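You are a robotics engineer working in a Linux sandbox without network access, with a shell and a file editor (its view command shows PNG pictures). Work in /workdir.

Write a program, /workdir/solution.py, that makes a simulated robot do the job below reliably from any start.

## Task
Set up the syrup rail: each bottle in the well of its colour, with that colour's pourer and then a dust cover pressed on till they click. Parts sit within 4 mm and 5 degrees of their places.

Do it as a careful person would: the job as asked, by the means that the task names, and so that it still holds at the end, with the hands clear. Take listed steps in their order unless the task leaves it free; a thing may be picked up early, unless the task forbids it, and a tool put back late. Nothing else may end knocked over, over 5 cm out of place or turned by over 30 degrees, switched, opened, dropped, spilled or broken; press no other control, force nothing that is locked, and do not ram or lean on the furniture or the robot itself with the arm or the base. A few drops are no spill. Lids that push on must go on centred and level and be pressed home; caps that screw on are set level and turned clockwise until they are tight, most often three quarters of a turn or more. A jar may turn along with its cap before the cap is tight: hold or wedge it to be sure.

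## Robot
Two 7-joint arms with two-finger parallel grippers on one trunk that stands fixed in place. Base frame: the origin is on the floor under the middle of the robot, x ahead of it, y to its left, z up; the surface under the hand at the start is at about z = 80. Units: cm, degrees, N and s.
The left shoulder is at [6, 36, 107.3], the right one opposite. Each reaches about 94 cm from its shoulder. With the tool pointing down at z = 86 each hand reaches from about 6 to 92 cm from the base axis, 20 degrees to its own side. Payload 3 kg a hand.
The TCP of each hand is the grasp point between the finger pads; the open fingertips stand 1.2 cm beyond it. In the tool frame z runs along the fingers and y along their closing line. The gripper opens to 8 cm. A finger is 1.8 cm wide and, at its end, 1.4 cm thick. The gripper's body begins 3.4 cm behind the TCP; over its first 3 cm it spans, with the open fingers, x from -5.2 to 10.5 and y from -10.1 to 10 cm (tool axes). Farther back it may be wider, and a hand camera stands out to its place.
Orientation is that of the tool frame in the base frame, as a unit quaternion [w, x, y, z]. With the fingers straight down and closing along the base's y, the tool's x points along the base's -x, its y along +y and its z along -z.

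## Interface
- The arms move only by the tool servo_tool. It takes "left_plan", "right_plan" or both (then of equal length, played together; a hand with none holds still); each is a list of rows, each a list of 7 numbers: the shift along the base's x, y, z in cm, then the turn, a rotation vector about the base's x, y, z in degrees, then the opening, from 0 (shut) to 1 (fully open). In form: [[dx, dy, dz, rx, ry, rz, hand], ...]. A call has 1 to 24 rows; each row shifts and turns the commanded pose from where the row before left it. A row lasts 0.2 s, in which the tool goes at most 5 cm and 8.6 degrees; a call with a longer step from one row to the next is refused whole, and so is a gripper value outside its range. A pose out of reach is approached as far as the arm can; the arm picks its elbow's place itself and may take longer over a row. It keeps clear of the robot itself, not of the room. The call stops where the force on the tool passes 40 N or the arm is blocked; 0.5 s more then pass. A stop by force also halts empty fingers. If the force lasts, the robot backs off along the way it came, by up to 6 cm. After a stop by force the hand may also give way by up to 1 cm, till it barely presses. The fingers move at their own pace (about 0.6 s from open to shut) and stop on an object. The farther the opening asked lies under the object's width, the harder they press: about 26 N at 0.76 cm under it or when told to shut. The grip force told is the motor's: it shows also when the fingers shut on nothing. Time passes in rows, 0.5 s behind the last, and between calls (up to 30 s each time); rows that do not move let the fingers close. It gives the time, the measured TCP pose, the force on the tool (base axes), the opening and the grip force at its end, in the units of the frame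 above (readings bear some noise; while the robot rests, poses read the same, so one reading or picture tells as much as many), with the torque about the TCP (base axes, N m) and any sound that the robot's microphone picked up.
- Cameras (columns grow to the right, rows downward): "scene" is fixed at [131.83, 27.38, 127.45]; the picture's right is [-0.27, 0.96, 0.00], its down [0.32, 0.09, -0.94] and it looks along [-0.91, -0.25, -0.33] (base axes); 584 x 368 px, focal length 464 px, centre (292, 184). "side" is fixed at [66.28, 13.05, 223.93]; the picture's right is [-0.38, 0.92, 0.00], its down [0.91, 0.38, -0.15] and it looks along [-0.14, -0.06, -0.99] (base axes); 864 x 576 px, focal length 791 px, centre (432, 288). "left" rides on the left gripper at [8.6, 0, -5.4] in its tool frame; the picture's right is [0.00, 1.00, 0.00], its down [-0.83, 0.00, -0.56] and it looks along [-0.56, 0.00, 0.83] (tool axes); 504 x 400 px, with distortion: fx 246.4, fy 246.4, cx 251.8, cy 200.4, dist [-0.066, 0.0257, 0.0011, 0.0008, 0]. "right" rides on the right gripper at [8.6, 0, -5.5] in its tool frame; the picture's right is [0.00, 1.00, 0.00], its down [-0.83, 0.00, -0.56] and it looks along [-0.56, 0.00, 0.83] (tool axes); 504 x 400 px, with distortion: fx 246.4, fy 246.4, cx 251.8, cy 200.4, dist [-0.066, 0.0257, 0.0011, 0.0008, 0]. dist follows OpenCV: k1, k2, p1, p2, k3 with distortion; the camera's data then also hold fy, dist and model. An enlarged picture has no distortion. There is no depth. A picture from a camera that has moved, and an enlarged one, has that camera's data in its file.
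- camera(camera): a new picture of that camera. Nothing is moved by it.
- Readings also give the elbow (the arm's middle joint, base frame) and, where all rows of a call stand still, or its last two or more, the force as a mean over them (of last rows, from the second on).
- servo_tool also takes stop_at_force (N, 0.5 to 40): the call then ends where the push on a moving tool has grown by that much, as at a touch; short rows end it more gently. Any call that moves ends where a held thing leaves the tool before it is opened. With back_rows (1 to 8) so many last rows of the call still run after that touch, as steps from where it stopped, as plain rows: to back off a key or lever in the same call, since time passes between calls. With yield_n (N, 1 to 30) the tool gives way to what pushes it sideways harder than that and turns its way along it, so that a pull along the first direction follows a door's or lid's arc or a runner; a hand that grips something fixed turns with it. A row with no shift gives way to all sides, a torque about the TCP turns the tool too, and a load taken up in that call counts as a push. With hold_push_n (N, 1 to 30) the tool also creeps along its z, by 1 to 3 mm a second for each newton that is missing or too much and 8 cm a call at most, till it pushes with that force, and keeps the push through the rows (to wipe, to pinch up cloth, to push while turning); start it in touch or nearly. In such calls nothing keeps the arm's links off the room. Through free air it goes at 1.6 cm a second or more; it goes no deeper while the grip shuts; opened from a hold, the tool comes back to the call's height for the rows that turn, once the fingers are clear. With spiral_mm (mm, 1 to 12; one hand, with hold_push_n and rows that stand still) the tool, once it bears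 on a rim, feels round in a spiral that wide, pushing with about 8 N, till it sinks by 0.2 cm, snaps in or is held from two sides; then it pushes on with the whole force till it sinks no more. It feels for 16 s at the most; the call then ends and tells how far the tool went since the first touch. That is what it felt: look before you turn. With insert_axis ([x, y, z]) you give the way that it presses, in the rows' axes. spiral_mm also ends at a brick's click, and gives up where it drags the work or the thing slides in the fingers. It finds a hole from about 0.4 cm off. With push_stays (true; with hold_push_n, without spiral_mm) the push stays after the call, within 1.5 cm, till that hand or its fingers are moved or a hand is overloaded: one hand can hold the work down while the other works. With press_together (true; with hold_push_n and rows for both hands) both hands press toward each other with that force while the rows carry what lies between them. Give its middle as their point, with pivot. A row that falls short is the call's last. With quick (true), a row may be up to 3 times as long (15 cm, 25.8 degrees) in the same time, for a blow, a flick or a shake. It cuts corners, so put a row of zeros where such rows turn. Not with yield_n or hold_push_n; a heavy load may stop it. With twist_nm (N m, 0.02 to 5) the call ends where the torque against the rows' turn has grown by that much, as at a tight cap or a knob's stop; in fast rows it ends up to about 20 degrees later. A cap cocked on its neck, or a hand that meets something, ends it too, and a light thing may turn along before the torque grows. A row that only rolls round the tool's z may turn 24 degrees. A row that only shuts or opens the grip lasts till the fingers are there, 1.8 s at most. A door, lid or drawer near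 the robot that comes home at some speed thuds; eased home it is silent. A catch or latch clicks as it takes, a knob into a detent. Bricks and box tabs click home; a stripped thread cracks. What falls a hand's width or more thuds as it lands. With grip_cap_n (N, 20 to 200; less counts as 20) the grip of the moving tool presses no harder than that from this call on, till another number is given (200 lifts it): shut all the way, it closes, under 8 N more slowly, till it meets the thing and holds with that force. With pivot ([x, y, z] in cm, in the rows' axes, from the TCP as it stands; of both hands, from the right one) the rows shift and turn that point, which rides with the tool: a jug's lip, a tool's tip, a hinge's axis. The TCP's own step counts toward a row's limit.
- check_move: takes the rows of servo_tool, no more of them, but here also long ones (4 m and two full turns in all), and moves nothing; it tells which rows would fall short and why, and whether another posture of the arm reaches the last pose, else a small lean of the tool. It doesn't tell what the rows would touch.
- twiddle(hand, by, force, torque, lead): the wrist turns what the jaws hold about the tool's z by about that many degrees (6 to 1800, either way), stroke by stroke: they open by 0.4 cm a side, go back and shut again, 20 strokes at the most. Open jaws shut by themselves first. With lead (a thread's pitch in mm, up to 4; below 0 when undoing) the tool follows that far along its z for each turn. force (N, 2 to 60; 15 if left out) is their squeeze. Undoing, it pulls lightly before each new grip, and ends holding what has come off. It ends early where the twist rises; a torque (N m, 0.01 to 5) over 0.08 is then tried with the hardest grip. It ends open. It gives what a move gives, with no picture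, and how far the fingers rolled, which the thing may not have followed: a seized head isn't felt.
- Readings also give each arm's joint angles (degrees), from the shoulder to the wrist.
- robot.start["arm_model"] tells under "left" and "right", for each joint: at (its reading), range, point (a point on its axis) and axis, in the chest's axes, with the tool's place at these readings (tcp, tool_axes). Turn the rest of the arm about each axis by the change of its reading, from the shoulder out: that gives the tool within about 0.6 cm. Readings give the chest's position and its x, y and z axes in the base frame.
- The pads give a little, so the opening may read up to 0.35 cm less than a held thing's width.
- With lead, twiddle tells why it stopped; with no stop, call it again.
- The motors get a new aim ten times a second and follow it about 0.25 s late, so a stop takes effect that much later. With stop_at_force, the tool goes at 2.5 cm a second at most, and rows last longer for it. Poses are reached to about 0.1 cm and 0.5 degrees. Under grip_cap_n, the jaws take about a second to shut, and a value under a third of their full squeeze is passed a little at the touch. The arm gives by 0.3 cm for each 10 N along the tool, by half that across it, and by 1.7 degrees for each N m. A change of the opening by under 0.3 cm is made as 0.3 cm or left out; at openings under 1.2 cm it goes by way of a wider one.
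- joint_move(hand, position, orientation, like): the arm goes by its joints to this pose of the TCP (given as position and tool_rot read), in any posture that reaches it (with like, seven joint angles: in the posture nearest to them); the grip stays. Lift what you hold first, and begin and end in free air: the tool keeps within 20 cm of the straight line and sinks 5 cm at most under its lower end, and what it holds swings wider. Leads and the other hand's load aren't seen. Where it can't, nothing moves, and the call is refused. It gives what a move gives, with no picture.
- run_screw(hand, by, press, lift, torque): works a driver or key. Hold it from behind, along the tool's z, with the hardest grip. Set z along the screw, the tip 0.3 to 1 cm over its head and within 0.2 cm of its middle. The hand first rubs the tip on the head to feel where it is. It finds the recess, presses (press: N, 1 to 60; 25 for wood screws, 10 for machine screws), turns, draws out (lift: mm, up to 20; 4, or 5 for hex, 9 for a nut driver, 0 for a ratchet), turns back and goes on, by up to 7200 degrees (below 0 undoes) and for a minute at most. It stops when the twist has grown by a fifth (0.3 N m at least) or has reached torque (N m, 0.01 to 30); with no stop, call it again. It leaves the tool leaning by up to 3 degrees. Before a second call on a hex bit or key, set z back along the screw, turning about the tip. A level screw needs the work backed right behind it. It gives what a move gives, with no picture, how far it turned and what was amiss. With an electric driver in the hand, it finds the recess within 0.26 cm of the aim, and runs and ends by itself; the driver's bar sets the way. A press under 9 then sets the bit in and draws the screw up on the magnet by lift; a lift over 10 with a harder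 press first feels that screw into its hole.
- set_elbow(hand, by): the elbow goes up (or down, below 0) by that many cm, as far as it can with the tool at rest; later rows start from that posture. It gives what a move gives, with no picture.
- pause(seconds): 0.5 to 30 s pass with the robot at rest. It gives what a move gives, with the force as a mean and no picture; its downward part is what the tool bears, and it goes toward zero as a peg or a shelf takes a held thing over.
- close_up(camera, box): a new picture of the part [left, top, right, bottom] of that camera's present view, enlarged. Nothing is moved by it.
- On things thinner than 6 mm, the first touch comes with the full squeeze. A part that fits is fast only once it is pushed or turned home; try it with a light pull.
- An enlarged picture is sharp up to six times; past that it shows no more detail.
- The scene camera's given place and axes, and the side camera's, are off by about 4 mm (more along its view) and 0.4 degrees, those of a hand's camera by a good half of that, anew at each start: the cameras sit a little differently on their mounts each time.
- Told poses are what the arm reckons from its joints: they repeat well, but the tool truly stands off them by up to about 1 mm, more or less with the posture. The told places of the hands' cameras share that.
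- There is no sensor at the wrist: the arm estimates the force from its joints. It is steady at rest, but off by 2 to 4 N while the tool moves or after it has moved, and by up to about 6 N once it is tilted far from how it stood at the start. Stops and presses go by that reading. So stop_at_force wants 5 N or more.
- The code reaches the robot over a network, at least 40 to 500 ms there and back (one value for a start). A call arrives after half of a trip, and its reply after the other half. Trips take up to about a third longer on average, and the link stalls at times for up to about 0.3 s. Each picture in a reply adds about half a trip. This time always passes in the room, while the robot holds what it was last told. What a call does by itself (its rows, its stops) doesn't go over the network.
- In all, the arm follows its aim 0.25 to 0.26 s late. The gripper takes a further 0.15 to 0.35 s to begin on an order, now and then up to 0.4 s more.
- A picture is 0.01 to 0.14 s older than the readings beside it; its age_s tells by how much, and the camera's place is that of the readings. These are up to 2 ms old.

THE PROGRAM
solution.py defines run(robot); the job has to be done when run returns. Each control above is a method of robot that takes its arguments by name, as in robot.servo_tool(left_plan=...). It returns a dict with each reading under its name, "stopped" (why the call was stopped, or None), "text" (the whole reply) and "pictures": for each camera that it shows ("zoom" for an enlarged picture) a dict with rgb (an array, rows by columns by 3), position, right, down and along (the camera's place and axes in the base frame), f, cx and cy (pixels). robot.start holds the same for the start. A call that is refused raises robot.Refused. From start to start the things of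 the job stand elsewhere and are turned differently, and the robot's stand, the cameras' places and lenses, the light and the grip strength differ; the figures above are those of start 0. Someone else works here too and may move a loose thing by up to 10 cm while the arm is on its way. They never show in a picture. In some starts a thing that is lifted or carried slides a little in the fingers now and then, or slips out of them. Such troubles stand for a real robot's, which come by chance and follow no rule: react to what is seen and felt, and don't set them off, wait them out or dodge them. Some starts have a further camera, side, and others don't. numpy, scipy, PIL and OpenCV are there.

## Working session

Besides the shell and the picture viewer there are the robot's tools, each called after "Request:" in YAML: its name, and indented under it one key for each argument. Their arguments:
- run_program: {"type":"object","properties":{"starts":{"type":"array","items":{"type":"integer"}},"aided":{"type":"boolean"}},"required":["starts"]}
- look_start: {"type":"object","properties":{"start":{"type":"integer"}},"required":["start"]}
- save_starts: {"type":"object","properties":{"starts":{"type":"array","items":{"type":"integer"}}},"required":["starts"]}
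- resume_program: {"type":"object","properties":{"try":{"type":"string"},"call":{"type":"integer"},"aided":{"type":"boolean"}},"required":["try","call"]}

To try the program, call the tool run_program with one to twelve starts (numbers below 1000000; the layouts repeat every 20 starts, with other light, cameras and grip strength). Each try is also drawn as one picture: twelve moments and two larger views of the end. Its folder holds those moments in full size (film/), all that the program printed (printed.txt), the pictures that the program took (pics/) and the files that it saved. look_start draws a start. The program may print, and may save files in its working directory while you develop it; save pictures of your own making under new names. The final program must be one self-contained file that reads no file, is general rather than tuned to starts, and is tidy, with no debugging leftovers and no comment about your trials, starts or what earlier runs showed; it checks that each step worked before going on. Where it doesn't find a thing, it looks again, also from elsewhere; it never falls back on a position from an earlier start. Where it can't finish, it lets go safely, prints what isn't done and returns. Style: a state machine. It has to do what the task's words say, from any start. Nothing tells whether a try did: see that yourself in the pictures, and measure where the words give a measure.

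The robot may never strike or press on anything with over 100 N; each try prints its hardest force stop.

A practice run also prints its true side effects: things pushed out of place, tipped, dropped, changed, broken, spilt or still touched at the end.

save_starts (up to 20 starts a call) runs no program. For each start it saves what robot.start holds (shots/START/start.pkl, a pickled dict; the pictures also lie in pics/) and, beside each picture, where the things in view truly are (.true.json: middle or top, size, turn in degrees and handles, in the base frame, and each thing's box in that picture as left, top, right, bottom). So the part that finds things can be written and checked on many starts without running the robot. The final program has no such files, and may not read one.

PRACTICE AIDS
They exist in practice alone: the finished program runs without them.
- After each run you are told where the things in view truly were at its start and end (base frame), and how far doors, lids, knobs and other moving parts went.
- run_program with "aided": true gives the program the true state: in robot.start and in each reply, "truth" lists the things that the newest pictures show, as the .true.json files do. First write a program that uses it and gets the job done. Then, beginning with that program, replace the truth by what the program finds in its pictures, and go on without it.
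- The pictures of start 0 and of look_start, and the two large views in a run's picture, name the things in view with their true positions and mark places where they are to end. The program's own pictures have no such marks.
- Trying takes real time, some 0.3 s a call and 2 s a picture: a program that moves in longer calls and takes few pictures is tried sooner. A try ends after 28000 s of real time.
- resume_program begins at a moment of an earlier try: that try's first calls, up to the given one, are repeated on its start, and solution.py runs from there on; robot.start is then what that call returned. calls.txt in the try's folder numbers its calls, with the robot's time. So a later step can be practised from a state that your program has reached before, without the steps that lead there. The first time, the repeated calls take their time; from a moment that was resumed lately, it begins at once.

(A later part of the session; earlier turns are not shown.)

View /workdir/runs/024_start105/film.png

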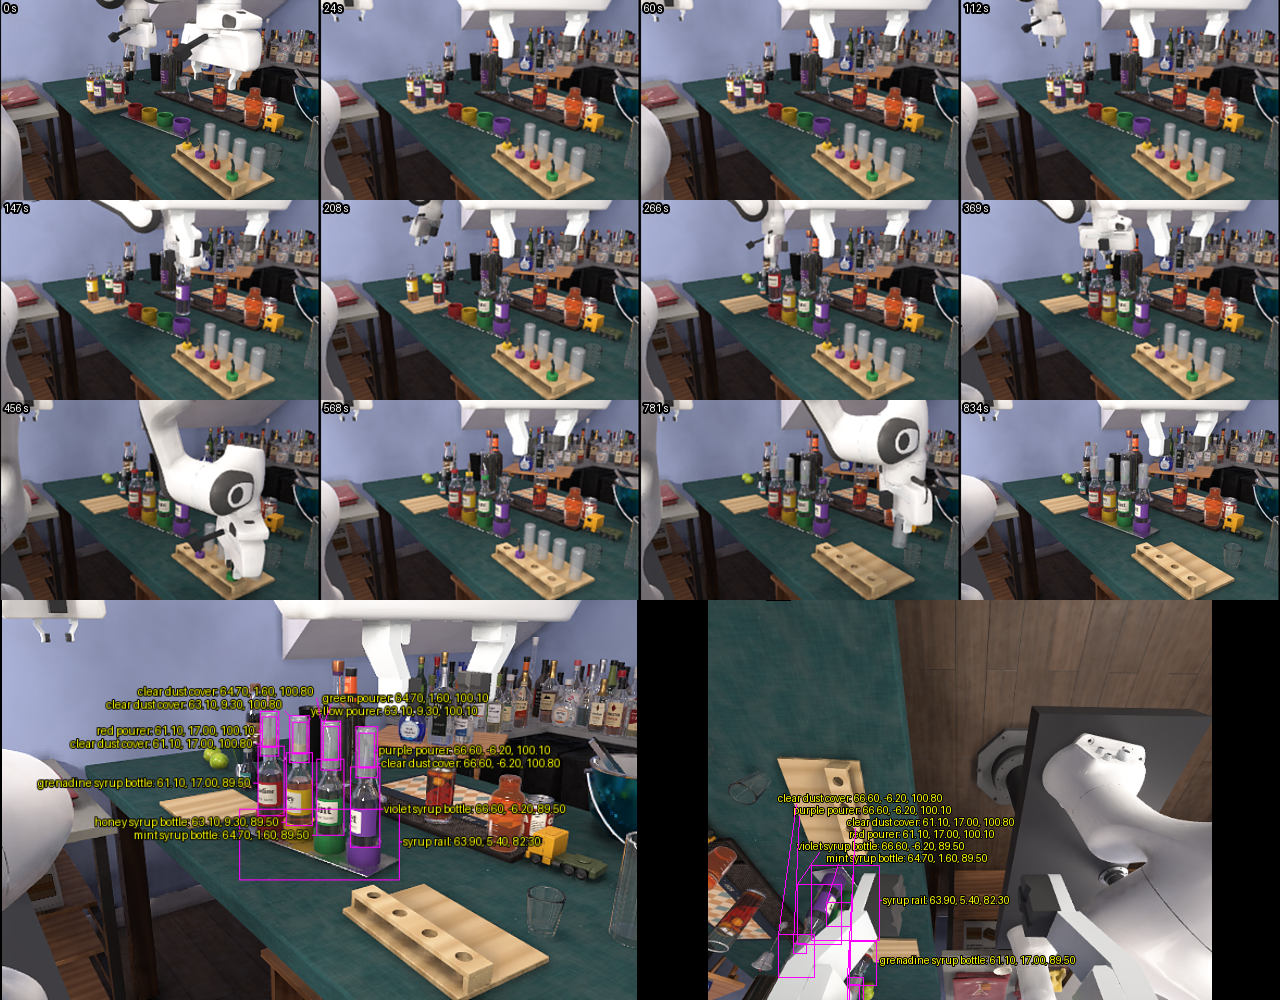

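```bash
cd /workdir && cat > chk.py <<'E'
import numpy as np
def chk(name, rail, yaw, bottles):
    a=np.radians(yaw); d=np.array([np.cos(a),np.sin(a)])
    print(name,[round(float(np.linalg.norm(np.array(rail)+k*d-b)),2) for k,b in zip((-11.925,-3.975,3.975,11.925),np.array(bottles))])
if __name__=='__main__':
    chk(100,(62.5,4.8),-94,[(63.3,16.7),(62.6,8.7),(62.1,.7),(61.6,-7.2)])
    chk(101,(62,6.5),-77,[(59.3,18.2),(61.1,10.4),(62.9,2.5),(64.6,-5.3)])
    chk(102,(60,6.1),-91,[(60.2,18),(60,10),(59.9,2),(59.8,-5.8)])
    chk(103,(62.7,4.3),-115,[(67.8,15.2),(64.3,8),(61.2,.7),(57.7,-6.7)])
    chk(104,(69.5,6.1),-91,[(69.7,18),(69.7,10.1),(69.5,2.1),(69.3,-5.8)])
    chk(105,(63.9,5.4),-77,[(61.1,17),(63.1,9.3),(64.7,1.6),(66.6,-6.2)])
    chk(106,(65,3.4),-93,[(65.7,15.3),(65.2,7.4),(64.8,-.7),(64.4,-8.6)])
    chk(107,(59.3,9),-87,[(58.6,20.9),(59,13),(59.4,5.1),(60.1,-3)])
E
python chk.py; head -5 runs/024_start105/calls.txt | cut -c1-250; awk 'NR>=150 && NR<=215' runs/024_start105/calls.txt | cut -c1-170
```

```text
100 [0.03, 0.19, 0.18, 0.12]
101 [0.08, 0.03, 0.13, 0.2]
102 [0.02, 0.1, 0.13, 0.02]
103 [0.11, 0.13, 0.18, 0.2]
104 [0.02, 0.13, 0.07, 0.02]
105 [0.12, 0.1, 0.12, 0.03]
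106 [0.08, 0.03, 0.13, 0.09]
107 [0.08, 0.1, 0.13, 0.2]
1 3.3 s servo_tool
2 5.0 s set_elbow
3 6.1 s servo_tool
4 8.9 s servo_tool
5 9.3 s camera
150 309.4 s servo_tool
151 311.3 s servo_tool
152 311.6 s camera
153 312.1 s close_up
154 314.6 s servo_tool
155 315.9 s servo_tool
156 317.2 s servo_tool
157 320.4 s servo_tool
158 323.0 s servo_tool
159 325.1 s servo_tool
160 326.5 s servo_tool
161 331.7 s servo_tool
162 337.0 s servo_tool
163 338.7 s set_elbow
164 339.1 s camera
165 339.6 s close_up
166 341.5 s servo_tool
167 341.9 s camera
168 342.4 s close_up
169 346.1 s servo_tool
170 346.5 s camera
171 349.8 s servo_tool
172 351.8 s servo_tool
173 353.6 s servo_tool
174 359.1 s servo_tool
175 360.5 s servo_tool
176 360.9 s camera
177 361.4 s close_up
178 364.7 s servo_tool
179 365.9 s servo_tool
180 367.6 s servo_tool
181 368.7 s servo_tool
182 369.9 s servo_tool
183 371.6 s servo_tool
184 372.7 s servo_tool
185 373.9 s servo_tool
186 375.7 s servo_tool
187 376.8 s servo_tool
188 378.0 s servo_tool
189 379.4 s servo_tool
190 381.4 s servo_tool
191 382.4 s servo_tool
192 383.8 s servo_tool
193 384.9 s servo_tool
194 387.2 s servo_tool
195 388.3 s servo_tool
196 389.5 s servo_tool
197 392.7 s servo_tool
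198 394.4 s servo_tool
199 397.1 s servo_tool
200 399.1 s servo_tool
201 400.6 s servo_tool
202 402.2 s servo_tool
203 402.6 s camera
204 403.1 s close_up
205 405.0 s servo_tool
206 405.3 s camera
207 405.9 s close_up
208 409.3 s servo_tool
209 409.6 s camera
210 412.8 s servo_tool
211 414.9 s servo_tool
212 416.8 s servo_tool
213 419.4 s servo_tool
214 420.5 s servo_tool
215 422.0 s servo_tool
```

Request:
run_program:
  starts: [108,109,110,111,112,113]

```text
start 108: the program ran to its end; ended at 590 s after 349 calls; force stops 0; side effects: none; picture: runs/025_start108/film.png
truly, at the start (base frame, cm): syrup rail middle [60.3, 4.0, 82.3], turned -96.0 degrees; grenadine syrup bottle middle [59.4, 28.4, 89.6], turned -83.0 degrees; honey syrup bottle middle [50.5, 37.5, 89.6], turned -103.0 degrees; mint syrup bottle middle [59.5, 37.4, 89.6], turned -86.0 degrees; violet syrup bottle middle [50.4, 28.5, 89.6], turned -95.0 degrees; red pourer middle [52.8, -32.8, 85.3], turned -83.0 degrees; clear dust cover middle [59.8, -19.8, 84.9], turned -83.0 degrees; yellow pourer middle [51.3, -20.9, 85.3], turned -83.0 degrees; clear dust cover middle [60.5, -25.8, 84.9], turned -83.0 degrees; green pourer middle [53.5, -38.7, 85.3], turned -83.0 degrees; clear dust cover middle [61.2, -31.7, 84.9], turned -83.0 degrees; purple pourer middle [52.1, -26.8, 85.3], turned -83.0 degrees; clear dust cover middle [62.0, -37.7, 84.9], turned -83.0 degrees; syrup bottle board middle [54.9, 32.9, 80.4], turned -91.0 degrees; pourer board middle [56.9, -29.2, 81.7], turned -83.0 degrees; bottle cap middle [71.5, 46.4, 91.6], turned -80.0 degrees
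truly, at the end (base frame, cm): syrup rail middle [60.3, 4.0, 82.3], turned -96.0 degrees; grenadine syrup bottle middle [61.7, 15.8, 89.5], turned -82.0 degrees; honey syrup bottle middle [60.8, 7.9, 89.5], turned -101.0 degrees; mint syrup bottle middle [59.9, 0.0, 89.5], turned -86.0 degrees; violet syrup bottle middle [59.0, -7.8, 89.5], turned -93.0 degrees; red pourer middle [61.7, 15.8, 100.1], turned 68.0 degrees; clear dust cover middle [61.7, 15.8, 100.8], turned -5.0 degrees; yellow pourer middle [60.8, 7.9, 100.1], turned -93.0 degrees; clear dust cover middle [60.8, 7.9, 100.8], turned -3.0 degrees; green pourer middle [59.9, 0.0, 100.1], turned -73.0 degrees; clear dust cover middle [59.9, 0.0, 100.8], turned -84.0 degrees; purple pourer middle [59.0, -7.8, 100.1], turned -53.0 degrees; clear dust cover middle [59.0, -7.8, 100.8], turned -83.0 degrees
The syrup rail is set up.

start 109: the program ran to its end; ended at 619 s after 343 calls; force stops 0; side effects: none; picture: runs/025_start109/film.png
truly, at the start (base frame, cm): syrup rail middle [60.6, 8.5, 82.3], turned -100.0 degrees; grenadine syrup bottle middle [60.0, 32.9, 89.6], turned -79.0 degrees; honey syrup bottle middle [50.5, 41.4, 89.6], turned -99.0 degrees; mint syrup bottle middle [59.5, 41.9, 89.6], turned -82.0 degrees; violet syrup bottle middle [51.0, 32.4, 89.6], turned -91.0 degrees; red pourer middle [52.7, -32.5, 85.3], turned -99.0 degrees; clear dust cover middle [62.9, -21.9, 84.9], turned -99.0 degrees; yellow pourer middle [54.5, -20.7, 85.3], turned -99.0 degrees; clear dust cover middle [62.0, -27.9, 84.9], turned -99.0 degrees; green pourer middle [51.8, -38.5, 85.3], turned -99.0 degrees; clear dust cover middle [61.1, -33.8, 84.9], turned -99.0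 degrees; purple pourer middle [53.6, -26.6, 85.3], turned -99.0 degrees; clear dust cover middle [60.3, -39.7, 84.9], turned -99.0 degrees; pourer board middle [57.6, -30.2, 81.7], turned -99.0 degrees; bottle cap middle [90.1, 33.6, 111.2], turned -102.0 degrees; shot glass middle [73.0, -38.0, 83.0], turned -90.0 degrees
truly, at the end (base frame, cm): syrup rail middle [60.6, 8.5, 82.3], turned -100.0 degrees; grenadine syrup bottle middle [62.7, 20.4, 89.5], turned -81.0 degrees; honey syrup bottle middle [61.4, 12.5, 89.5], turned -95.0 degrees; mint syrup bottle middle [59.9, 4.5, 89.5], turned -85.0 degrees; violet syrup bottle middle [58.5, -3.3, 89.5], turned -91.0 degrees; red pourer middle [62.7, 20.4, 100.1], turned -40.0 degrees; clear dust cover middle [62.7, 20.4, 100.8], turned 12.0 degrees; yellow pourer middle [61.4, 12.5, 100.1], turned -29.0 degrees; clear dust cover middle [61.4, 12.5, 100.8], turned 2.0 degrees; green pourer middle [59.9, 4.5, 100.1], turned -119.0 degrees; clear dust cover middle [59.9, 4.5, 100.8], turned -99.0 degrees; purple pourer middle [58.5, -3.3, 100.1], turned -68.0 degrees; clear dust cover middle [58.5, -3.3, 100.8], turned -96.0 degrees
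The syrup rail is set up.

start 110: the program ran to its end; ended at 788 s after 386 calls; force stops 0; side effects: none; picture: runs/025_start110/film.png
truly, at the start (base frame, cm): syrup rail middle [59.6, 4.5, 82.3], turned -99.0 degrees; grenadine syrup bottle middle [59.7, 29.0, 89.6], turned -91.0 degrees; honey syrup bottle middle [52.2, 39.3, 89.6], turned -111.0 degrees; mint syrup bottle middle [61.1, 37.9, 89.6], turned -94.0 degrees; violet syrup bottle middle [50.8, 30.4, 89.6], turned -103.0 degrees; red pourer middle [52.0, -30.0, 85.3], turned -91.0 degrees; clear dust cover middle [60.7, -18.2, 84.9], turned -91.0 degrees; yellow pourer middle [52.2, -18.0, 85.3], turned -91.0 degrees; clear dust cover middle [60.6, -24.2, 84.9], turned -91.0 degrees; green pourer middle [51.8, -36.0, 85.3], turned -91.0 degrees; clear dust cover middle [60.5, -30.2, 84.9], turned -91.0 degrees; purple pourer middle [52.1, -24.0, 85.3], turned -91.0 degrees; clear dust cover middle [60.3, -36.2, 84.9], turned -91.0 degrees; pourer board middle [56.5, -27.1, 81.7], turned -91.0 degrees; shot glass middle [73.0, -38.0, 83.0], turned -90.0 degrees; bottle cap middle [90.1, 33.6, 111.2], turned -102.0 degrees
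truly, at the end (base frame, cm): syrup rail middle [59.6, 4.5, 82.3], turned -99.0 degrees; grenadine syrup bottle middle [61.6, 16.4, 89.5], turned -90.0 degrees; honey syrup bottle middle [60.3, 8.5, 89.5], turned -112.0 degrees; mint syrup bottle middle [58.9, 0.6, 89.5], turned -95.0 degrees; violet syrup bottle middle [57.7, -7.3, 89.5], turned -103.0 degrees; red pourer middle [61.6, 16.4, 100.1], turned 69.0 degrees; clear dust cover middle [61.6, 16.4, 100.8], turned 10.0 degrees; yellow pourer middle [60.3, 8.5, 100.1], turned -91.0 degrees; clear dust cover middle [60.3, 8.5, 100.8], turned -1.0 degrees; green pourer middle [58.9, 0.6, 100.1], turned -54.0 degrees; clear dust cover middle [58.9, 0.6, 100.8], turned -92.0 degrees; purple pourer middle [57.7, -7.3, 100.1], turned -61.0 degrees; clear dust cover middle [57.7, -7.3, 100.8], turned -92.0 degrees
Trouble in state CARRY: the green pourer slipped out of the right hand
The syrup rail is set up.

start 111: the program ran to its end; ended at 700 s after 350 calls; force stops 0; side effects: none; picture: runs/025_start111/film.png
truly, at the start (base frame, cm): syrup rail middle [65.7, 8.6, 82.3], turned -89.0 degrees; grenadine syrup bottle middle [59.4, 33.4, 89.6], turned -94.0 degrees; honey syrup bottle middle [52.5, 44.1, 89.6], turned -114.0 degrees; mint syrup bottle middle [61.3, 42.2, 89.6], turned -97.0 degrees; violet syrup bottle middle [50.6, 35.3, 89.6], turned -106.0 degrees; red pourer middle [51.4, -26.4, 85.3], turned -103.0 degrees; clear dust cover middle [62.4, -16.6, 84.9], turned -103.0 degrees; yellow pourer middle [54.1, -14.7, 85.3], turned -103.0 degrees; clear dust cover middle [61.0, -22.4, 84.9], turned -103.0 degrees; green pourer middle [50.0, -32.2, 85.3],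 turned -103.0 degrees; clear dust cover middle [59.7, -28.3, 84.9], turned -103.0 degrees; purple pourer middle [52.7, -20.5, 85.3], turned -103.0 degrees; clear dust cover middle [58.3, -34.1, 84.9], turned -103.0 degrees; bottle cap middle [90.1, 33.5, 111.2], turned -102.0 degrees; bottle cap middle [71.5, 46.4, 91.6], turned -80.0 degrees; syrup bottle board middle [56.0, 38.7, 80.4], turned -102.0 degrees
truly, at the end (base frame, cm): syrup rail middle [65.7, 8.6, 82.3], turned -89.0 degrees; grenadine syrup bottle middle [65.6, 20.5, 89.5], turned -93.0 degrees; honey syrup bottle middle [65.5, 12.6, 89.5], turned -114.0 degrees; mint syrup bottle middle [65.7, 4.6, 89.5], turned -98.0 degrees; violet syrup bottle middle [65.8, -3.5, 89.5], turned -106.0 degrees; red pourer middle [65.6, 20.5, 100.1], turned -33.0 degrees; clear dust cover middle [65.6, 20.5, 100.8], turned -103.0 degrees; yellow pourer middle [65.5, 12.6, 100.1], turned -104.0 degrees; clear dust cover middle [65.5, 12.6, 100.8], turned 6.0 degrees; green pourer middle [65.7, 4.6, 100.1], turned -103.0 degrees; clear dust cover middle [65.7, 4.6, 100.8], turned -3.0 degrees; purple pourer middle [65.8, -3.5, 100.1], turned -123.0 degrees; clear dust cover middle [65.8, -3.5, 100.8], turned -104.0 degrees
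The syrup rail is set up.

start 112: the program ran to its end; ended at 772 s after 465 calls; force stops 0; side effects: none; picture: runs/025_start112/film.png
truly, at the start (base frame, cm): syrup rail middle [63.7, 6.1, 82.3], turned -107.0 degrees; grenadine syrup bottle middle [60.4, 33.3, 89.6], turned -70.0 degrees; honey syrup bottle middle [49.7, 40.3, 89.6], turned -90.0 degrees; mint syrup bottle middle [58.5, 42.1, 89.6], turned -73.0 degrees; violet syrup bottle middle [51.5, 31.5, 89.6], turned -82.0 degrees; red pourer middle [54.4, -33.9, 85.3], turned -75.0 degrees; clear dust cover middle [59.4, -20.1, 84.9], turned -75.0 degrees; yellow pourer middle [51.2, -22.4, 85.3], turned -75.0 degrees; clear dust cover middle [61.0, -25.9, 84.9], turned -75.0 degrees; green pourer middle [56.0, -39.7, 85.3], turned -75.0 degrees; clear dust cover middle [62.6, -31.7, 84.9], turned -75.0 degrees; purple pourer middle [52.8, -28.1, 85.3], turned -75.0 degrees; clear dust cover middle [64.2, -37.5, 84.9], turned -75.0 degrees; pourer board middle [58.0, -29.8, 81.7], turned -75.0 degrees; syrup bottle board middle [55.0, 36.8, 80.4], turned -78.0 degrees; bottle cap middle [71.5, 46.4, 91.6], turned -80.0 degrees
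truly, at the end (base frame, cm): syrup rail middle [63.7, 6.1, 82.3], turned -107.0 degrees; grenadine syrup bottle middle [67.3, 17.4, 89.5], turned -77.0 degrees; honey syrup bottle middle [64.9, 9.8, 89.5], turned -91.0 degrees; mint syrup bottle middle [62.5, 2.2, 89.5], turned -73.0 degrees; violet syrup bottle middle [60.1, -5.5, 89.5], turned -83.0 degrees; red pourer middle [67.3, 17.4, 100.1], turned 12.0 degrees; clear dust cover middle [67.3, 17.4, 100.8], turned -7.0 degrees; yellow pourer middle [64.9, 9.8, 100.1], turned -45.0 degrees; clear dust cover middle [64.9, 9.8, 100.8], turned 6.0 degrees; green pourer middle [62.5, 2.2, 100.1], turned -143.0 degrees; clear dust cover middle [62.5, 2.2, 100.8], turned -76.0 degrees; purple pourer middle [60.1, -5.5, 100.1], turned -75.0 degrees; clear dust cover middle [60.1, -5.5, 100.8], turned -74.0 degrees
Trouble in state INSERT: the red pourer does not go in
Trouble in state AIM: the green pourer has slid in the fingers
The syrup rail is set up.

start 113: the program ran to its end; ended at 650 s after 353 calls; force stops 0; side effects: none; picture: runs/025_start113/film.png
truly, at the start (base frame, cm): syrup rail middle [69.1, 6.9, 82.3], turned -109.0 degrees; grenadine syrup bottle middle [59.7, 32.8, 89.6], turned -80.0 degrees; honey syrup bottle middle [50.3, 41.4, 89.6], turned -100.0 degrees; mint syrup bottle middle [59.3, 41.8, 89.6], turned -83.0 degrees; violet syrup bottle middle [50.7, 32.4, 89.6], turned -92.0 degrees; red pourer middle [54.4, -31.8, 85.3], turned -89.0 degrees; clear dust cover middle [62.8, -19.7, 84.9], turned -89.0 degrees; yellow pourer middle [54.3, -19.8, 85.3], turned -89.0 degrees; clear dust cover middle [62.8, -25.7, 84.9], turned -89.0 degrees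; green pourer middle [54.5, -37.8, 85.3], turned -89.0 degrees; clear dust cover middle [62.9, -31.7, 84.9], turned -89.0 degrees; purple pourer middle [54.3, -25.8, 85.3], turned -89.0 degrees; clear dust cover middle [63.0, -37.7, 84.9], turned -89.0 degrees; pourer board middle [58.9, -28.8, 81.7], turned -89.0 degrees; syrup bottle board middle [55.0, 37.1, 80.4], turned -88.0 degrees; bottle cap middle [90.1, 33.5, 111.2], turned -102.0 degrees
truly, at the end (base frame, cm): syrup rail middle [69.1, 6.9, 82.3], turned -109.0 degrees; grenadine syrup bottle middle [73.0, 18.3, 89.5], turned -82.0 degrees; honey syrup bottle middle [70.3, 10.6, 89.5], turned -101.0 degrees; mint syrup bottle middle [67.9, 3.1, 89.5], turned -82.0 degrees; violet syrup bottle middle [65.4, -4.4, 89.5], turned -103.0 degrees; red pourer middle [73.0, 18.3, 100.1], turned -51.0 degrees; clear dust cover middle [73.0, 18.3, 100.8], turned -13.0 degrees; yellow pourer middle [70.3, 10.6, 100.1], turned -38.0 degrees; clear dust cover middle [70.3, 10.6, 100.8], turned 13.0 degrees; green pourer middle [67.9, 3.1, 100.1], turned 111.0 degrees; clear dust cover middle [67.9, 3.1, 100.8], turned -9.0 degrees; purple pourer middle [65.4, -4.4, 100.1], turned -79.0 degrees; clear dust cover middle [65.4, -4.4, 100.8], turned -90.0 degrees
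The syrup rail is set up.
```

```bash
cd /workdir && cmp solution.py clean_v4.py && echo same && python - <<'E'
from chk import chk
chk(108,(60.3,4.0),-96,[(61.7,15.8),(60.8,7.9),(59.9,0),(59,-7.8)])
chk(109,(60.6,8.5),-100,[(62.7,20.4),(61.4,12.5),(59.9,4.5),(58.5,-3.3)])
chk(110,(59.6,4.5),-99,[(61.6,16.4),(60.3,8.5),(58.9,.6),(57.7,-7.3)])
chk(111,(65.7,8.6),-89,[(65.6,20.5),(65.5,12.6),(65.7,4.6),(65.8,-3.5)])
chk(112,(63.7,6.1),-107,[(67.3,17.4),(64.9,9.8),(62.5,2.2),(60.1,-5.5)])
chk(113,(69.1,6.9),-109,[(73,18.3),(70.3,10.6),(67.9,3.1),(65.4,-4.4)])
E
ls runs/024_start105/pics | grep png | tr '\n' ' ' | cut -c1-2500; echo; awk 'NR>=130 && NR<=200' runs/025_start112/calls.txt | grep -v servo | tr '\n' ';'
```

```text
same
108 [0.16, 0.1, 0.05, 0.08]
109 [0.16, 0.14, 0.09, 0.06]
110 [0.18, 0.11, 0.08, 0.04]
111 [0.11, 0.13, 0.07, 0.21]
112 [0.15, 0.11, 0.11, 0.23]
113 [0.13, 0.11, 0.1, 0.18]
000_left.png 000_right.png 000_scene.png 000_side.png 006_left.png 009_left.png 011_left.png 014_left.png 019_right.png 022_right.png 024_right.png 027_right.png 030_right.png 032_right.png 035_right.png 037_right.png 040_right.png 046_left.png 048_left.png 051_left.png 053_left.png 057_left.png 060_left.png 061_zoom.png 063_left.png 064_zoom.png 068_left.png 078_left.png 079_zoom.png 090_left.png 091_zoom.png 093_left.png 095_zoom.png 097_left.png 106_left.png 107_zoom.png 116_left.png 117_zoom.png 119_left.png 120_zoom.png 123_left.png 131_left.png 132_zoom.png 141_left.png 142_zoom.png 144_left.png 145_zoom.png 148_left.png 154_left.png 155_zoom.png 168_right.png 169_zoom.png 171_right.png 172_zoom.png 174_right.png 182_right.png 183_zoom.png 196_left.png 197_zoom.png 199_left.png 200_zoom.png 202_left.png 209_left.png 210_zoom.png 238_left.png 239_zoom.png 241_left.png 242_zoom.png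 245_left.png 252_left.png 253_zoom.png 264_right.png 265_zoom.png 267_right.png 268_zoom.png 270_right.png 279_right.png 281_right.png 283_right.png 285_right.png 290_left.png 292_left.png 294_left.png 296_left.png 301_left.png 302_zoom.png 304_left.png 305_zoom.png 310_left.png 318_left.png 319_zoom.png 330_right.png 331_zoom.png 333_right.png 334_zoom.png 336_right.png 343_right.png 344_zoom.png 355_right.png 356_zoom.png 358_right.png 359_zoom.png 362_right.png 370_right.png 371_zoom.png 384_right.png 385_zoom.png 387_right.png 388_zoom.png 390_right.png 397_right.png 398_zoom.png 412_right.png 413_zoom.png 415_right.png 416_zoom.png 418_right.png 427_right.png 428_zoom.png 440_right.png 441_zoom.png 443_right.png 444_zoom.png 446_right.png 455_right.png 456_zoom.png 468_left.png 469_zoom.png 471_left.png 473_zoom.png 475_left.png 476_zoom.png 478_left.png 479_zoom.png 

138 240.2 s camera;139 240.2 s close_up;142 251.7 s set_elbow;143 251.7 s camera;144 251.8 s close_up;146 254.6 s camera;153 270.8 s camera;154 270.9 s close_up;183 305.6 s camera;184 305.7 s close_up;186 307.0 s camera;187 307.1 s close_up;189 311.0 s camera;195 321.9 s camera;196 322.0 s close_up;
```

Request:
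run_program:
  starts: [114,115,116,117,118,119]

```text
start 114: the program ran to its end; ended at 716 s after 350 calls; force stops 1, the hardest at 40 N; side effects: none; picture: runs/026_start114/film.png
truly, at the start (base frame, cm): syrup rail middle [63.2, 3.6, 82.3], turned -89.0 degrees; grenadine syrup bottle middle [59.9, 29.1, 89.6], turned -89.0 degrees; honey syrup bottle middle [52.0, 39.0, 89.6], turned -109.0 degrees; mint syrup bottle middle [60.9, 38.0, 89.6], turned -92.0 degrees; violet syrup bottle middle [50.9, 30.1, 89.6], turned -101.0 degrees; red pourer middle [52.5, -34.0, 85.3], turned -76.0 degrees; clear dust cover middle [57.9, -20.3, 84.9], turned -76.0 degrees; yellow pourer middle [49.7, -22.3, 85.3], turned -76.0 degrees; clear dust cover middle [59.4, -26.1, 84.9], turned -76.0 degrees; green pourer middle [54.0, -39.8, 85.3], turned -76.0 degrees; clear dust cover middle [60.8, -31.9, 84.9], turned -76.0 degrees; purple pourer middle [51.1, -28.1, 85.3], turned -76.0 degrees; clear dust cover middle [62.2, -37.8, 84.9], turned -76.0 degrees; pourer board middle [56.2, -30.0, 81.7], turned -76.0 degrees; syrup bottle board middle [55.9, 34.0, 80.4], turned -97.0 degrees; shot glass middle [73.0, -38.0, 83.0], turned -90.0 degrees
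truly, at the end (base frame, cm): syrup rail middle [63.2, 3.6, 82.3], turned -89.0 degrees; grenadine syrup bottle middle [63.2, 15.6, 89.5], turned -88.0 degrees; honey syrup bottle middle [63.1, 7.7, 89.5], turned -105.0 degrees; mint syrup bottle middle [63.3, -0.5, 89.5], turned -95.0 degrees; violet syrup bottle middle [63.3, -8.3, 89.5], turned -101.0 degrees; red pourer middle [63.2, 15.6, 100.1], turned 64.0 degrees; clear dust cover middle [63.2, 15.6, 100.8], turned -77.0 degrees; yellow pourer middle [63.1, 7.7, 100.1], turned -76.0 degrees; clear dust cover middle [63.1, 7.7, 100.8], turned -7.0 degrees; green pourer middle [63.3, -0.5, 100.1], turned -106.0 degrees; clear dust cover middle [63.3, -0.5, 100.8], turned -77.0 degrees; purple pourer middle [63.3, -8.3, 100.1], turned -56.0 degrees; clear dust cover middle [63.3, -8.3, 100.8], turned -77.0 degrees
The syrup rail is set up.

start 115: the program ran to its end; ended at 604 s after 353 calls; force stops 0; side effects: none; picture: runs/026_start115/film.png
truly, at the start (base frame, cm): syrup rail middle [69.5, 7.1, 82.3], turned -78.0 degrees; grenadine syrup bottle middle [58.6, 33.4, 89.6], turned -87.0 degrees; honey syrup bottle middle [50.4, 43.1, 89.6], turned -107.0 degrees; mint syrup bottle middle [59.4, 42.3, 89.6], turned -90.0 degrees; violet syrup bottle middle [49.7, 34.1, 89.6], turned -99.0 degrees; red pourer middle [48.4, -30.7, 85.3], turned -91.0 degrees; clear dust cover middle [57.1, -18.8, 84.9], turned -91.0 degrees; yellow pourer middle [48.6, -18.7, 85.3], turned -91.0 degrees; clear dust cover middle [57.0, -24.8, 84.9], turned -91.0 degrees; green pourer middle [48.3, -36.7, 85.3], turned -91.0 degrees; clear dust cover middle [56.9, -30.8, 84.9], turned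 -91.0 degrees; purple pourer middle [48.5, -24.7, 85.3], turned -91.0 degrees; clear dust cover middle [56.8, -36.8, 84.9], turned -91.0 degrees; pourer board middle [53.0, -27.8, 81.7], turned -91.0 degrees; ice cube middle [92.0, 1.1, 91.7], turned -91.0 degrees; green liqueur bottle middle [90.1, 33.5, 96.7], turned -102.0 degrees
truly, at the end (base frame, cm): syrup rail middle [69.5, 7.1, 82.3], turned -78.0 degrees; grenadine syrup bottle middle [67.0, 18.8, 89.5], turned -85.0 degrees; honey syrup bottle middle [68.6, 10.9, 89.5], turned -108.0 degrees; mint syrup bottle middle [70.4, 3.1, 89.5], turned -150.0 degrees; violet syrup bottle middle [72.0, -4.8, 89.5], turned -150.0 degrees; red pourer middle [67.0, 18.8, 100.1], turned -42.0 degrees; clear dust cover middle [67.0, 18.8, 100.8], turned -93.0 degrees; yellow pourer middle [68.6, 10.9, 100.1], turned -92.0 degrees; clear dust cover middle [68.6, 10.9, 100.8], turned 19.0 degrees; green pourer middle [70.4, 3.1, 100.1], turned 90.0 degrees; clear dust cover middle [70.4, 3.1, 100.8], turned -12.0 degrees; purple pourer middle [72.0, -4.8, 100.1], turned -93.0 degrees; clear dust cover middle [72.0, -4.8, 100.8], turned 5.0 degrees
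The syrup rail is set up.

start 116: the program ran to its end; ended at 685 s after 356 calls; force stops 0; side effects: none; picture: runs/026_start116/film.png
truly, at the start (base frame, cm): syrup rail middle [61.0, 6.9, 82.3], turned -72.0 degrees; grenadine syrup bottle middle [61.1, 31.8, 89.6], turned -84.0 degrees; honey syrup bottle middle [52.4, 41.1, 89.6], turned -104.0 degrees; mint syrup bottle middle [61.4, 40.8, 89.6], turned -87.0 degrees; violet syrup bottle middle [52.1, 32.2, 89.6], turned -96.0 degrees; red pourer middle [52.3, -31.6, 85.3], turned -108.0 degrees; clear dust cover middle [64.0, -22.7, 84.9], turned -108.0 degrees; yellow pourer middle [55.9, -20.2, 85.3], turned -108.0 degrees; clear dust cover middle [62.2, -28.5, 84.9], turned -108.0 degrees; green pourer middle [50.5, -37.3, 85.3], turned -108.0 degrees; clear dust cover middle [60.4, -34.2, 84.9], turned -108.0 degrees; purple pourer middle [54.1, -25.9, 85.3], turned -108.0 degrees; clear dust cover middle [58.6, -39.9, 84.9], turned -108.0 degrees; pourer board middle [57.5, -30.1, 81.7], turned -108.0 degrees; shot glass middle [73.0, -38.0, 83.0], turned -90.0 degrees; syrup bottle board middle [56.8, 36.5, 80.4], turned -92.0 degrees
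truly, at the end (base frame, cm): syrup rail middle [61.0, 6.9, 82.3], turned -72.0 degrees; grenadine syrup bottle middle [57.3, 18.2, 89.5], turned -83.0 degrees; honey syrup bottle middle [59.7, 10.6, 89.5], turned -105.0 degrees; mint syrup bottle middle [62.3, 3.1, 89.5], turned -84.0 degrees; violet syrup bottle middle [64.7, -4.7, 89.5], turned -95.0 degrees; red pourer middle [57.3, 18.2, 100.1], turned -8.0 degrees; clear dust cover middle [57.3, 18.2, 100.8], turned -19.0 degrees; yellow pourer middle [59.7, 10.6, 100.1], turned -78.0 degrees; clear dust cover middle [59.7, 10.6, 100.8], turned -69.0 degrees; green pourer middle [62.3, 3.1, 100.1], turned -107.0 degrees; clear dust cover middle [62.3, 3.1, 100.8], turned -108.0 degrees; purple pourer middle [64.7, -4.7, 100.1], turned -107.0 degrees; clear dust cover middle [64.7, -4.7, 100.8], turned -107.0 degrees
The syrup rail is set up.

start 117: the program ran to its end; ended at 613 s after 353 calls; force stops 0; side effects: none; picture: runs/026_start117/film.png
truly, at the start (base frame, cm): syrup rail middle [67.2, 9.5, 82.3], turned -112.0 degrees; grenadine syrup bottle middle [58.9, 34.7, 89.6], turned -81.0 degrees; honey syrup bottle middle [49.7, 43.6, 89.6], turned -101.0 degrees; mint syrup bottle middle [58.7, 43.7, 89.6], turned -84.0 degrees; violet syrup bottle middle [49.9, 34.6, 89.6], turned -93.0 degrees; red pourer middle [54.4, -28.9, 85.3], turned -89.0 degrees; clear dust cover middle [62.6, -16.7, 84.9], turned -89.0 degrees; yellow pourer middle [54.1, -16.9, 85.3], turned -89.0 degrees; clear dust cover middle [62.8, -22.7, 84.9], turned -89.0 degrees; green pourer middle [54.6, -34.9, 85.3], turned -89.0 degrees; clear dust cover middle [62.9, -28.7, 84.9],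 turned -89.0 degrees; purple pourer middle [54.3, -22.9, 85.3], turned -89.0 degrees; clear dust cover middle [63.1, -34.7, 84.9], turned -89.0 degrees; syrup bottle board middle [54.3, 39.2, 80.4], turned -89.0 degrees; pourer board middle [58.8, -25.8, 81.7], turned -89.0 degrees; shot glass middle [73.0, -38.0, 83.0], turned -90.0 degrees
truly, at the end (base frame, cm): syrup rail middle [67.2, 9.5, 82.3], turned -112.0 degrees; grenadine syrup bottle middle [71.8, 20.6, 89.5], turned -80.0 degrees; honey syrup bottle middle [68.8, 13.2, 89.5], turned -98.0 degrees; mint syrup bottle middle [65.8, 5.8, 89.5], turned -83.0 degrees; violet syrup bottle middle [62.7, -1.8, 89.5], turned -90.0 degrees; red pourer middle [71.8, 20.6, 100.1], turned -43.0 degrees; clear dust cover middle [71.8, 20.6, 100.8], turned -24.0 degrees; yellow pourer middle [68.8, 13.2, 100.1], turned -100.0 degrees; clear dust cover middle [68.8, 13.2, 100.8], turned -22.0 degrees; green pourer middle [65.8, 5.8, 100.1], turned -49.0 degrees; clear dust cover middle [65.8, 5.8, 100.8], turned -20.0 degrees; purple pourer middle [62.7, -1.8, 100.1], turned -75.0 degrees; clear dust cover middle [62.7, -1.8, 100.8], turned -85.0 degrees
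The syrup rail is set up.

start 118: the program ran to its end; ended at 561 s after 344 calls; force stops 1, the hardest at 42 N; side effects: none; picture: runs/026_start118/film.png
truly, at the start (base frame, cm): syrup rail middle [59.6, 4.3, 82.3], turned -79.0 degrees; grenadine syrup bottle middle [60.9, 33.3, 89.6], turned -72.0 degrees; honey syrup bottle middle [50.5, 40.6, 89.6], turned -92.0 degrees; mint syrup bottle middle [59.4, 42.2, 89.6], turned -75.0 degrees; violet syrup bottle middle [52.1, 31.7, 89.6], turned -84.0 degrees; red pourer middle [54.0, -33.6, 85.3], turned -92.0 degrees; clear dust cover middle [62.9, -21.9, 84.9], turned -92.0 degrees; yellow pourer middle [54.4, -21.6, 85.3], turned -92.0 degrees; clear dust cover middle [62.7, -27.9, 84.9], turned -92.0 degrees; green pourer middle [53.8, -39.6, 85.3], turned -92.0 degrees; clear dust cover middle [62.5, -33.9, 84.9], turned -92.0 degrees; purple pourer middle [54.2, -27.6, 85.3], turned -92.0 degrees; clear dust cover middle [62.3, -39.9, 84.9], turned -92.0 degrees; pourer board middle [58.6, -30.7, 81.7], turned -92.0 degrees; shot glass middle [73.0, -38.0, 83.0], turned -90.0 degrees; bottle cap middle [90.1, 33.6, 111.2], turned -102.0 degrees
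truly, at the end (base frame, cm): syrup rail middle [59.6, 4.4, 82.3], turned -79.0 degrees; grenadine syrup bottle middle [57.3, 16.1, 89.5], turned -69.0 degrees; honey syrup bottle middle [58.8, 8.3, 89.5], turned -86.0 degrees; mint syrup bottle middle [60.2, 0.4, 89.5], turned -76.0 degrees; violet syrup bottle middle [62.0, -7.3, 89.5], turned -87.0 degrees; red pourer middle [57.3, 16.1, 100.1], turned -13.0 degrees; clear dust cover middle [57.3, 16.1, 100.8], turned -23.0 degrees; yellow pourer middle [58.8, 8.3, 100.1], turned -92.0 degrees; clear dust cover middle [58.8, 8.3, 100.8], turned -91.0 degrees; green pourer middle [60.2, 0.4, 100.1], turned -103.0 degrees; clear dust cover middle [60.2, 0.4, 100.8], turned -93.0 degrees; purple pourer middle [62.0, -7.3, 100.1], turned -102.0 degrees; clear dust cover middle [62.0, -7.3, 100.8], turned -93.0 degrees
The syrup rail is set up.

start 119: the program ran to its end; ended at 801 s after 444 calls; force stops 0; side effects: none; picture: runs/026_start119/film.png
truly, at the start (base frame, cm): syrup rail middle [66.8, 5.6, 82.3], turned -75.0 degrees; grenadine syrup bottle middle [58.3, 29.9, 89.6], turned -80.0 degrees; honey syrup bottle middle [49.0, 38.6, 89.6], turned -100.0 degrees; mint syrup bottle middle [58.0, 38.9, 89.6], turned -83.0 degrees; violet syrup bottle middle [49.3, 29.6, 89.6], turned -92.0 degrees; red pourer middle [50.8, -30.5, 85.3], turned -94.0 degrees; clear dust cover middle [60.0, -19.0, 84.9], turned -94.0 degrees; yellow pourer middle [51.5, -18.5, 85.3], turned -94.0 degrees; clear dust cover middle [59.6, -25.0, 84.9], turned -94.0 degrees; green pourer middle [50.4, -36.5, 85.3], turned -94.0 degrees; clear dust cover middle [59.2, -31.0, 84.9], turned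 -94.0 degrees; purple pourer middle [51.1, -24.5, 85.3], turned -94.0 degrees; clear dust cover middle [58.9, -37.0, 84.9], turned -94.0 degrees; pourer board middle [55.4, -27.8, 81.7], turned -94.0 degrees; shot glass middle [73.0, -38.0, 83.0], turned -90.0 degrees; bottle cap middle [90.1, 33.5, 111.2], turned -102.0 degrees
truly, at the end (base frame, cm): syrup rail middle [66.8, 5.6, 82.3], turned -75.0 degrees; grenadine syrup bottle middle [63.6, 17.2, 89.5], turned -86.0 degrees; honey syrup bottle middle [65.9, 9.5, 89.5], turned -100.0 degrees; mint syrup bottle middle [67.8, 1.8, 89.5], turned -85.0 degrees; violet syrup bottle middle [69.9, -6.1, 89.5], turned -143.0 degrees; red pourer middle [63.6, 17.2, 100.1], turned -53.0 degrees; clear dust cover middle [63.6, 17.2, 100.8], turned -55.0 degrees; yellow pourer middle [65.9, 9.5, 100.1], turned -94.0 degrees; clear dust cover middle [65.9, 9.5, 100.8], turned -4.0 degrees; green pourer middle [67.8, 1.8, 100.1], turned -122.0 degrees; clear dust cover middle [67.8, 1.8, 100.8], turned -66.0 degrees; purple pourer middle [69.9, -6.1, 100.1], turned -114.0 degrees; clear dust cover middle [69.9, -6.1, 100.8], turned 15.0 degrees
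Trouble in state CARRY: the green pourer slipped out of the right hand
Trouble in state CARRY: the cover slipped out of the left hand
Trouble in state CARRY: the cover slipped out of the right hand
The syrup rail is set up.
```

```bash
cd /workdir && cmp solution.py clean_v4.py && cmp solution.py runs/026_start119/solution.py && cmp solution.py runs/024_start100/solution.py && echo "solution.py is the tried build" && python - <<'E'
from chk import chk
chk(114,(63.2,3.6),-89,[(63.2,15.6),(63.1,7.7),(63.3,-.5),(63.3,-8.3)])
chk(115,(69.5,7.1),-78,[(67,18.8),(68.6,10.9),(70.4,3.1),(72,-4.8)])
chk(116,(61,6.9),-72,[(57.3,18.2),(59.7,10.6),(62.3,3.1),(64.7,-4.7)])
chk(117,(67.2,9.5),-112,[(71.8,20.6),(68.8,13.2),(65.8,5.8),(62.7,-1.8)])
chk(118,(59.6,4.4),-79,[(57.3,16.1),(58.8,8.3),(60.2,.4),(62,-7.3)])
chk(119,(66.8,5.6),-75,[(63.6,17.2),(65.9,9.5),(67.8,1.8),(69.9,-6.1)])
E
grep -H Trouble runs/02[456]_*/printed.txt; echo; grep -nE 'open\(|truth|pickle|imwrite|\.save|np\.load|print\(' solution.py
ls runs/026_start119/film
python - <<'E'
import glob
from PIL import Image, ImageDraw
ds=sorted(glob.glob('runs/02[456]_*'))
W,H=384,240
sheet=Image.new('RGB',(5*W,4*H))
for i,d in enumerate(ds):
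    im=Image.open(d+'/film.png').convert('RGB').crop((960,400,1280,600)).resize((W,H),Image.LANCZOS)
    ImageDraw.Draw(im).text((W-40,4),d[-3:],fill='yellow')
    sheet.paste(im,((i%5)*W,(i//5)*H))
sheet.save('ends_024_026.png')
E
```

```text
solution.py is the tried build
114 [0.22, 0.13, 0.13, 0.11]
115 [0.04, 0.11, 0.13, 0.24]
116 [0.04, 0.11, 0.07, 0.26]
117 [0.14, 0.11, 0.09, 0.25]
118 [0.03, 0.04, 0.19, 0.12]
119 [0.14, 0.14, 0.05, 0.18]
runs/024_start101/printed.txt:Trouble in state CARRY: the cover slipped out of the right hand
runs/024_start103/printed.txt:Trouble in state CARRY: the red pourer slipped out of the left hand
runs/024_start104/printed.txt:Trouble in state CARRY: the green pourer slipped out of the right hand
runs/024_start105/printed.txt:Trouble in state INSERT: the yellow pourer does not go in
runs/024_start105/printed.txt:Trouble in state CARRY: the green pourer slipped out of the right hand
runs/025_start110/printed.txt:Trouble in state CARRY: the green pourer slipped out of the right hand
runs/025_start112/printed.txt:Trouble in state INSERT: the red pourer does not go in
runs/025_start112/printed.txt:Trouble in state AIM: the green pourer has slid in the fingers
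runs/026_start119/printed.txt:Trouble in state CARRY: the green pourer slipped out of the right hand
runs/026_start119/printed.txt:Trouble in state CARRY: the cover slipped out of the left hand
runs/026_start119/printed.txt:Trouble in state CARRY: the cover slipped out of the right hand

1018:                print("Trouble in state %s: %s" % (state.name, trouble))
1029:        print("Not done: " + ", ".join(undone) if undone else "The syrup rail is set up.")
00_0s.png
01_27s.png
02_66s.png
03_123s.png
04_154s.png
05_192s.png
06_272s.png
07_339s.png
08_423s.png
09_523s.png
10_719s.png
11_801s.png
```

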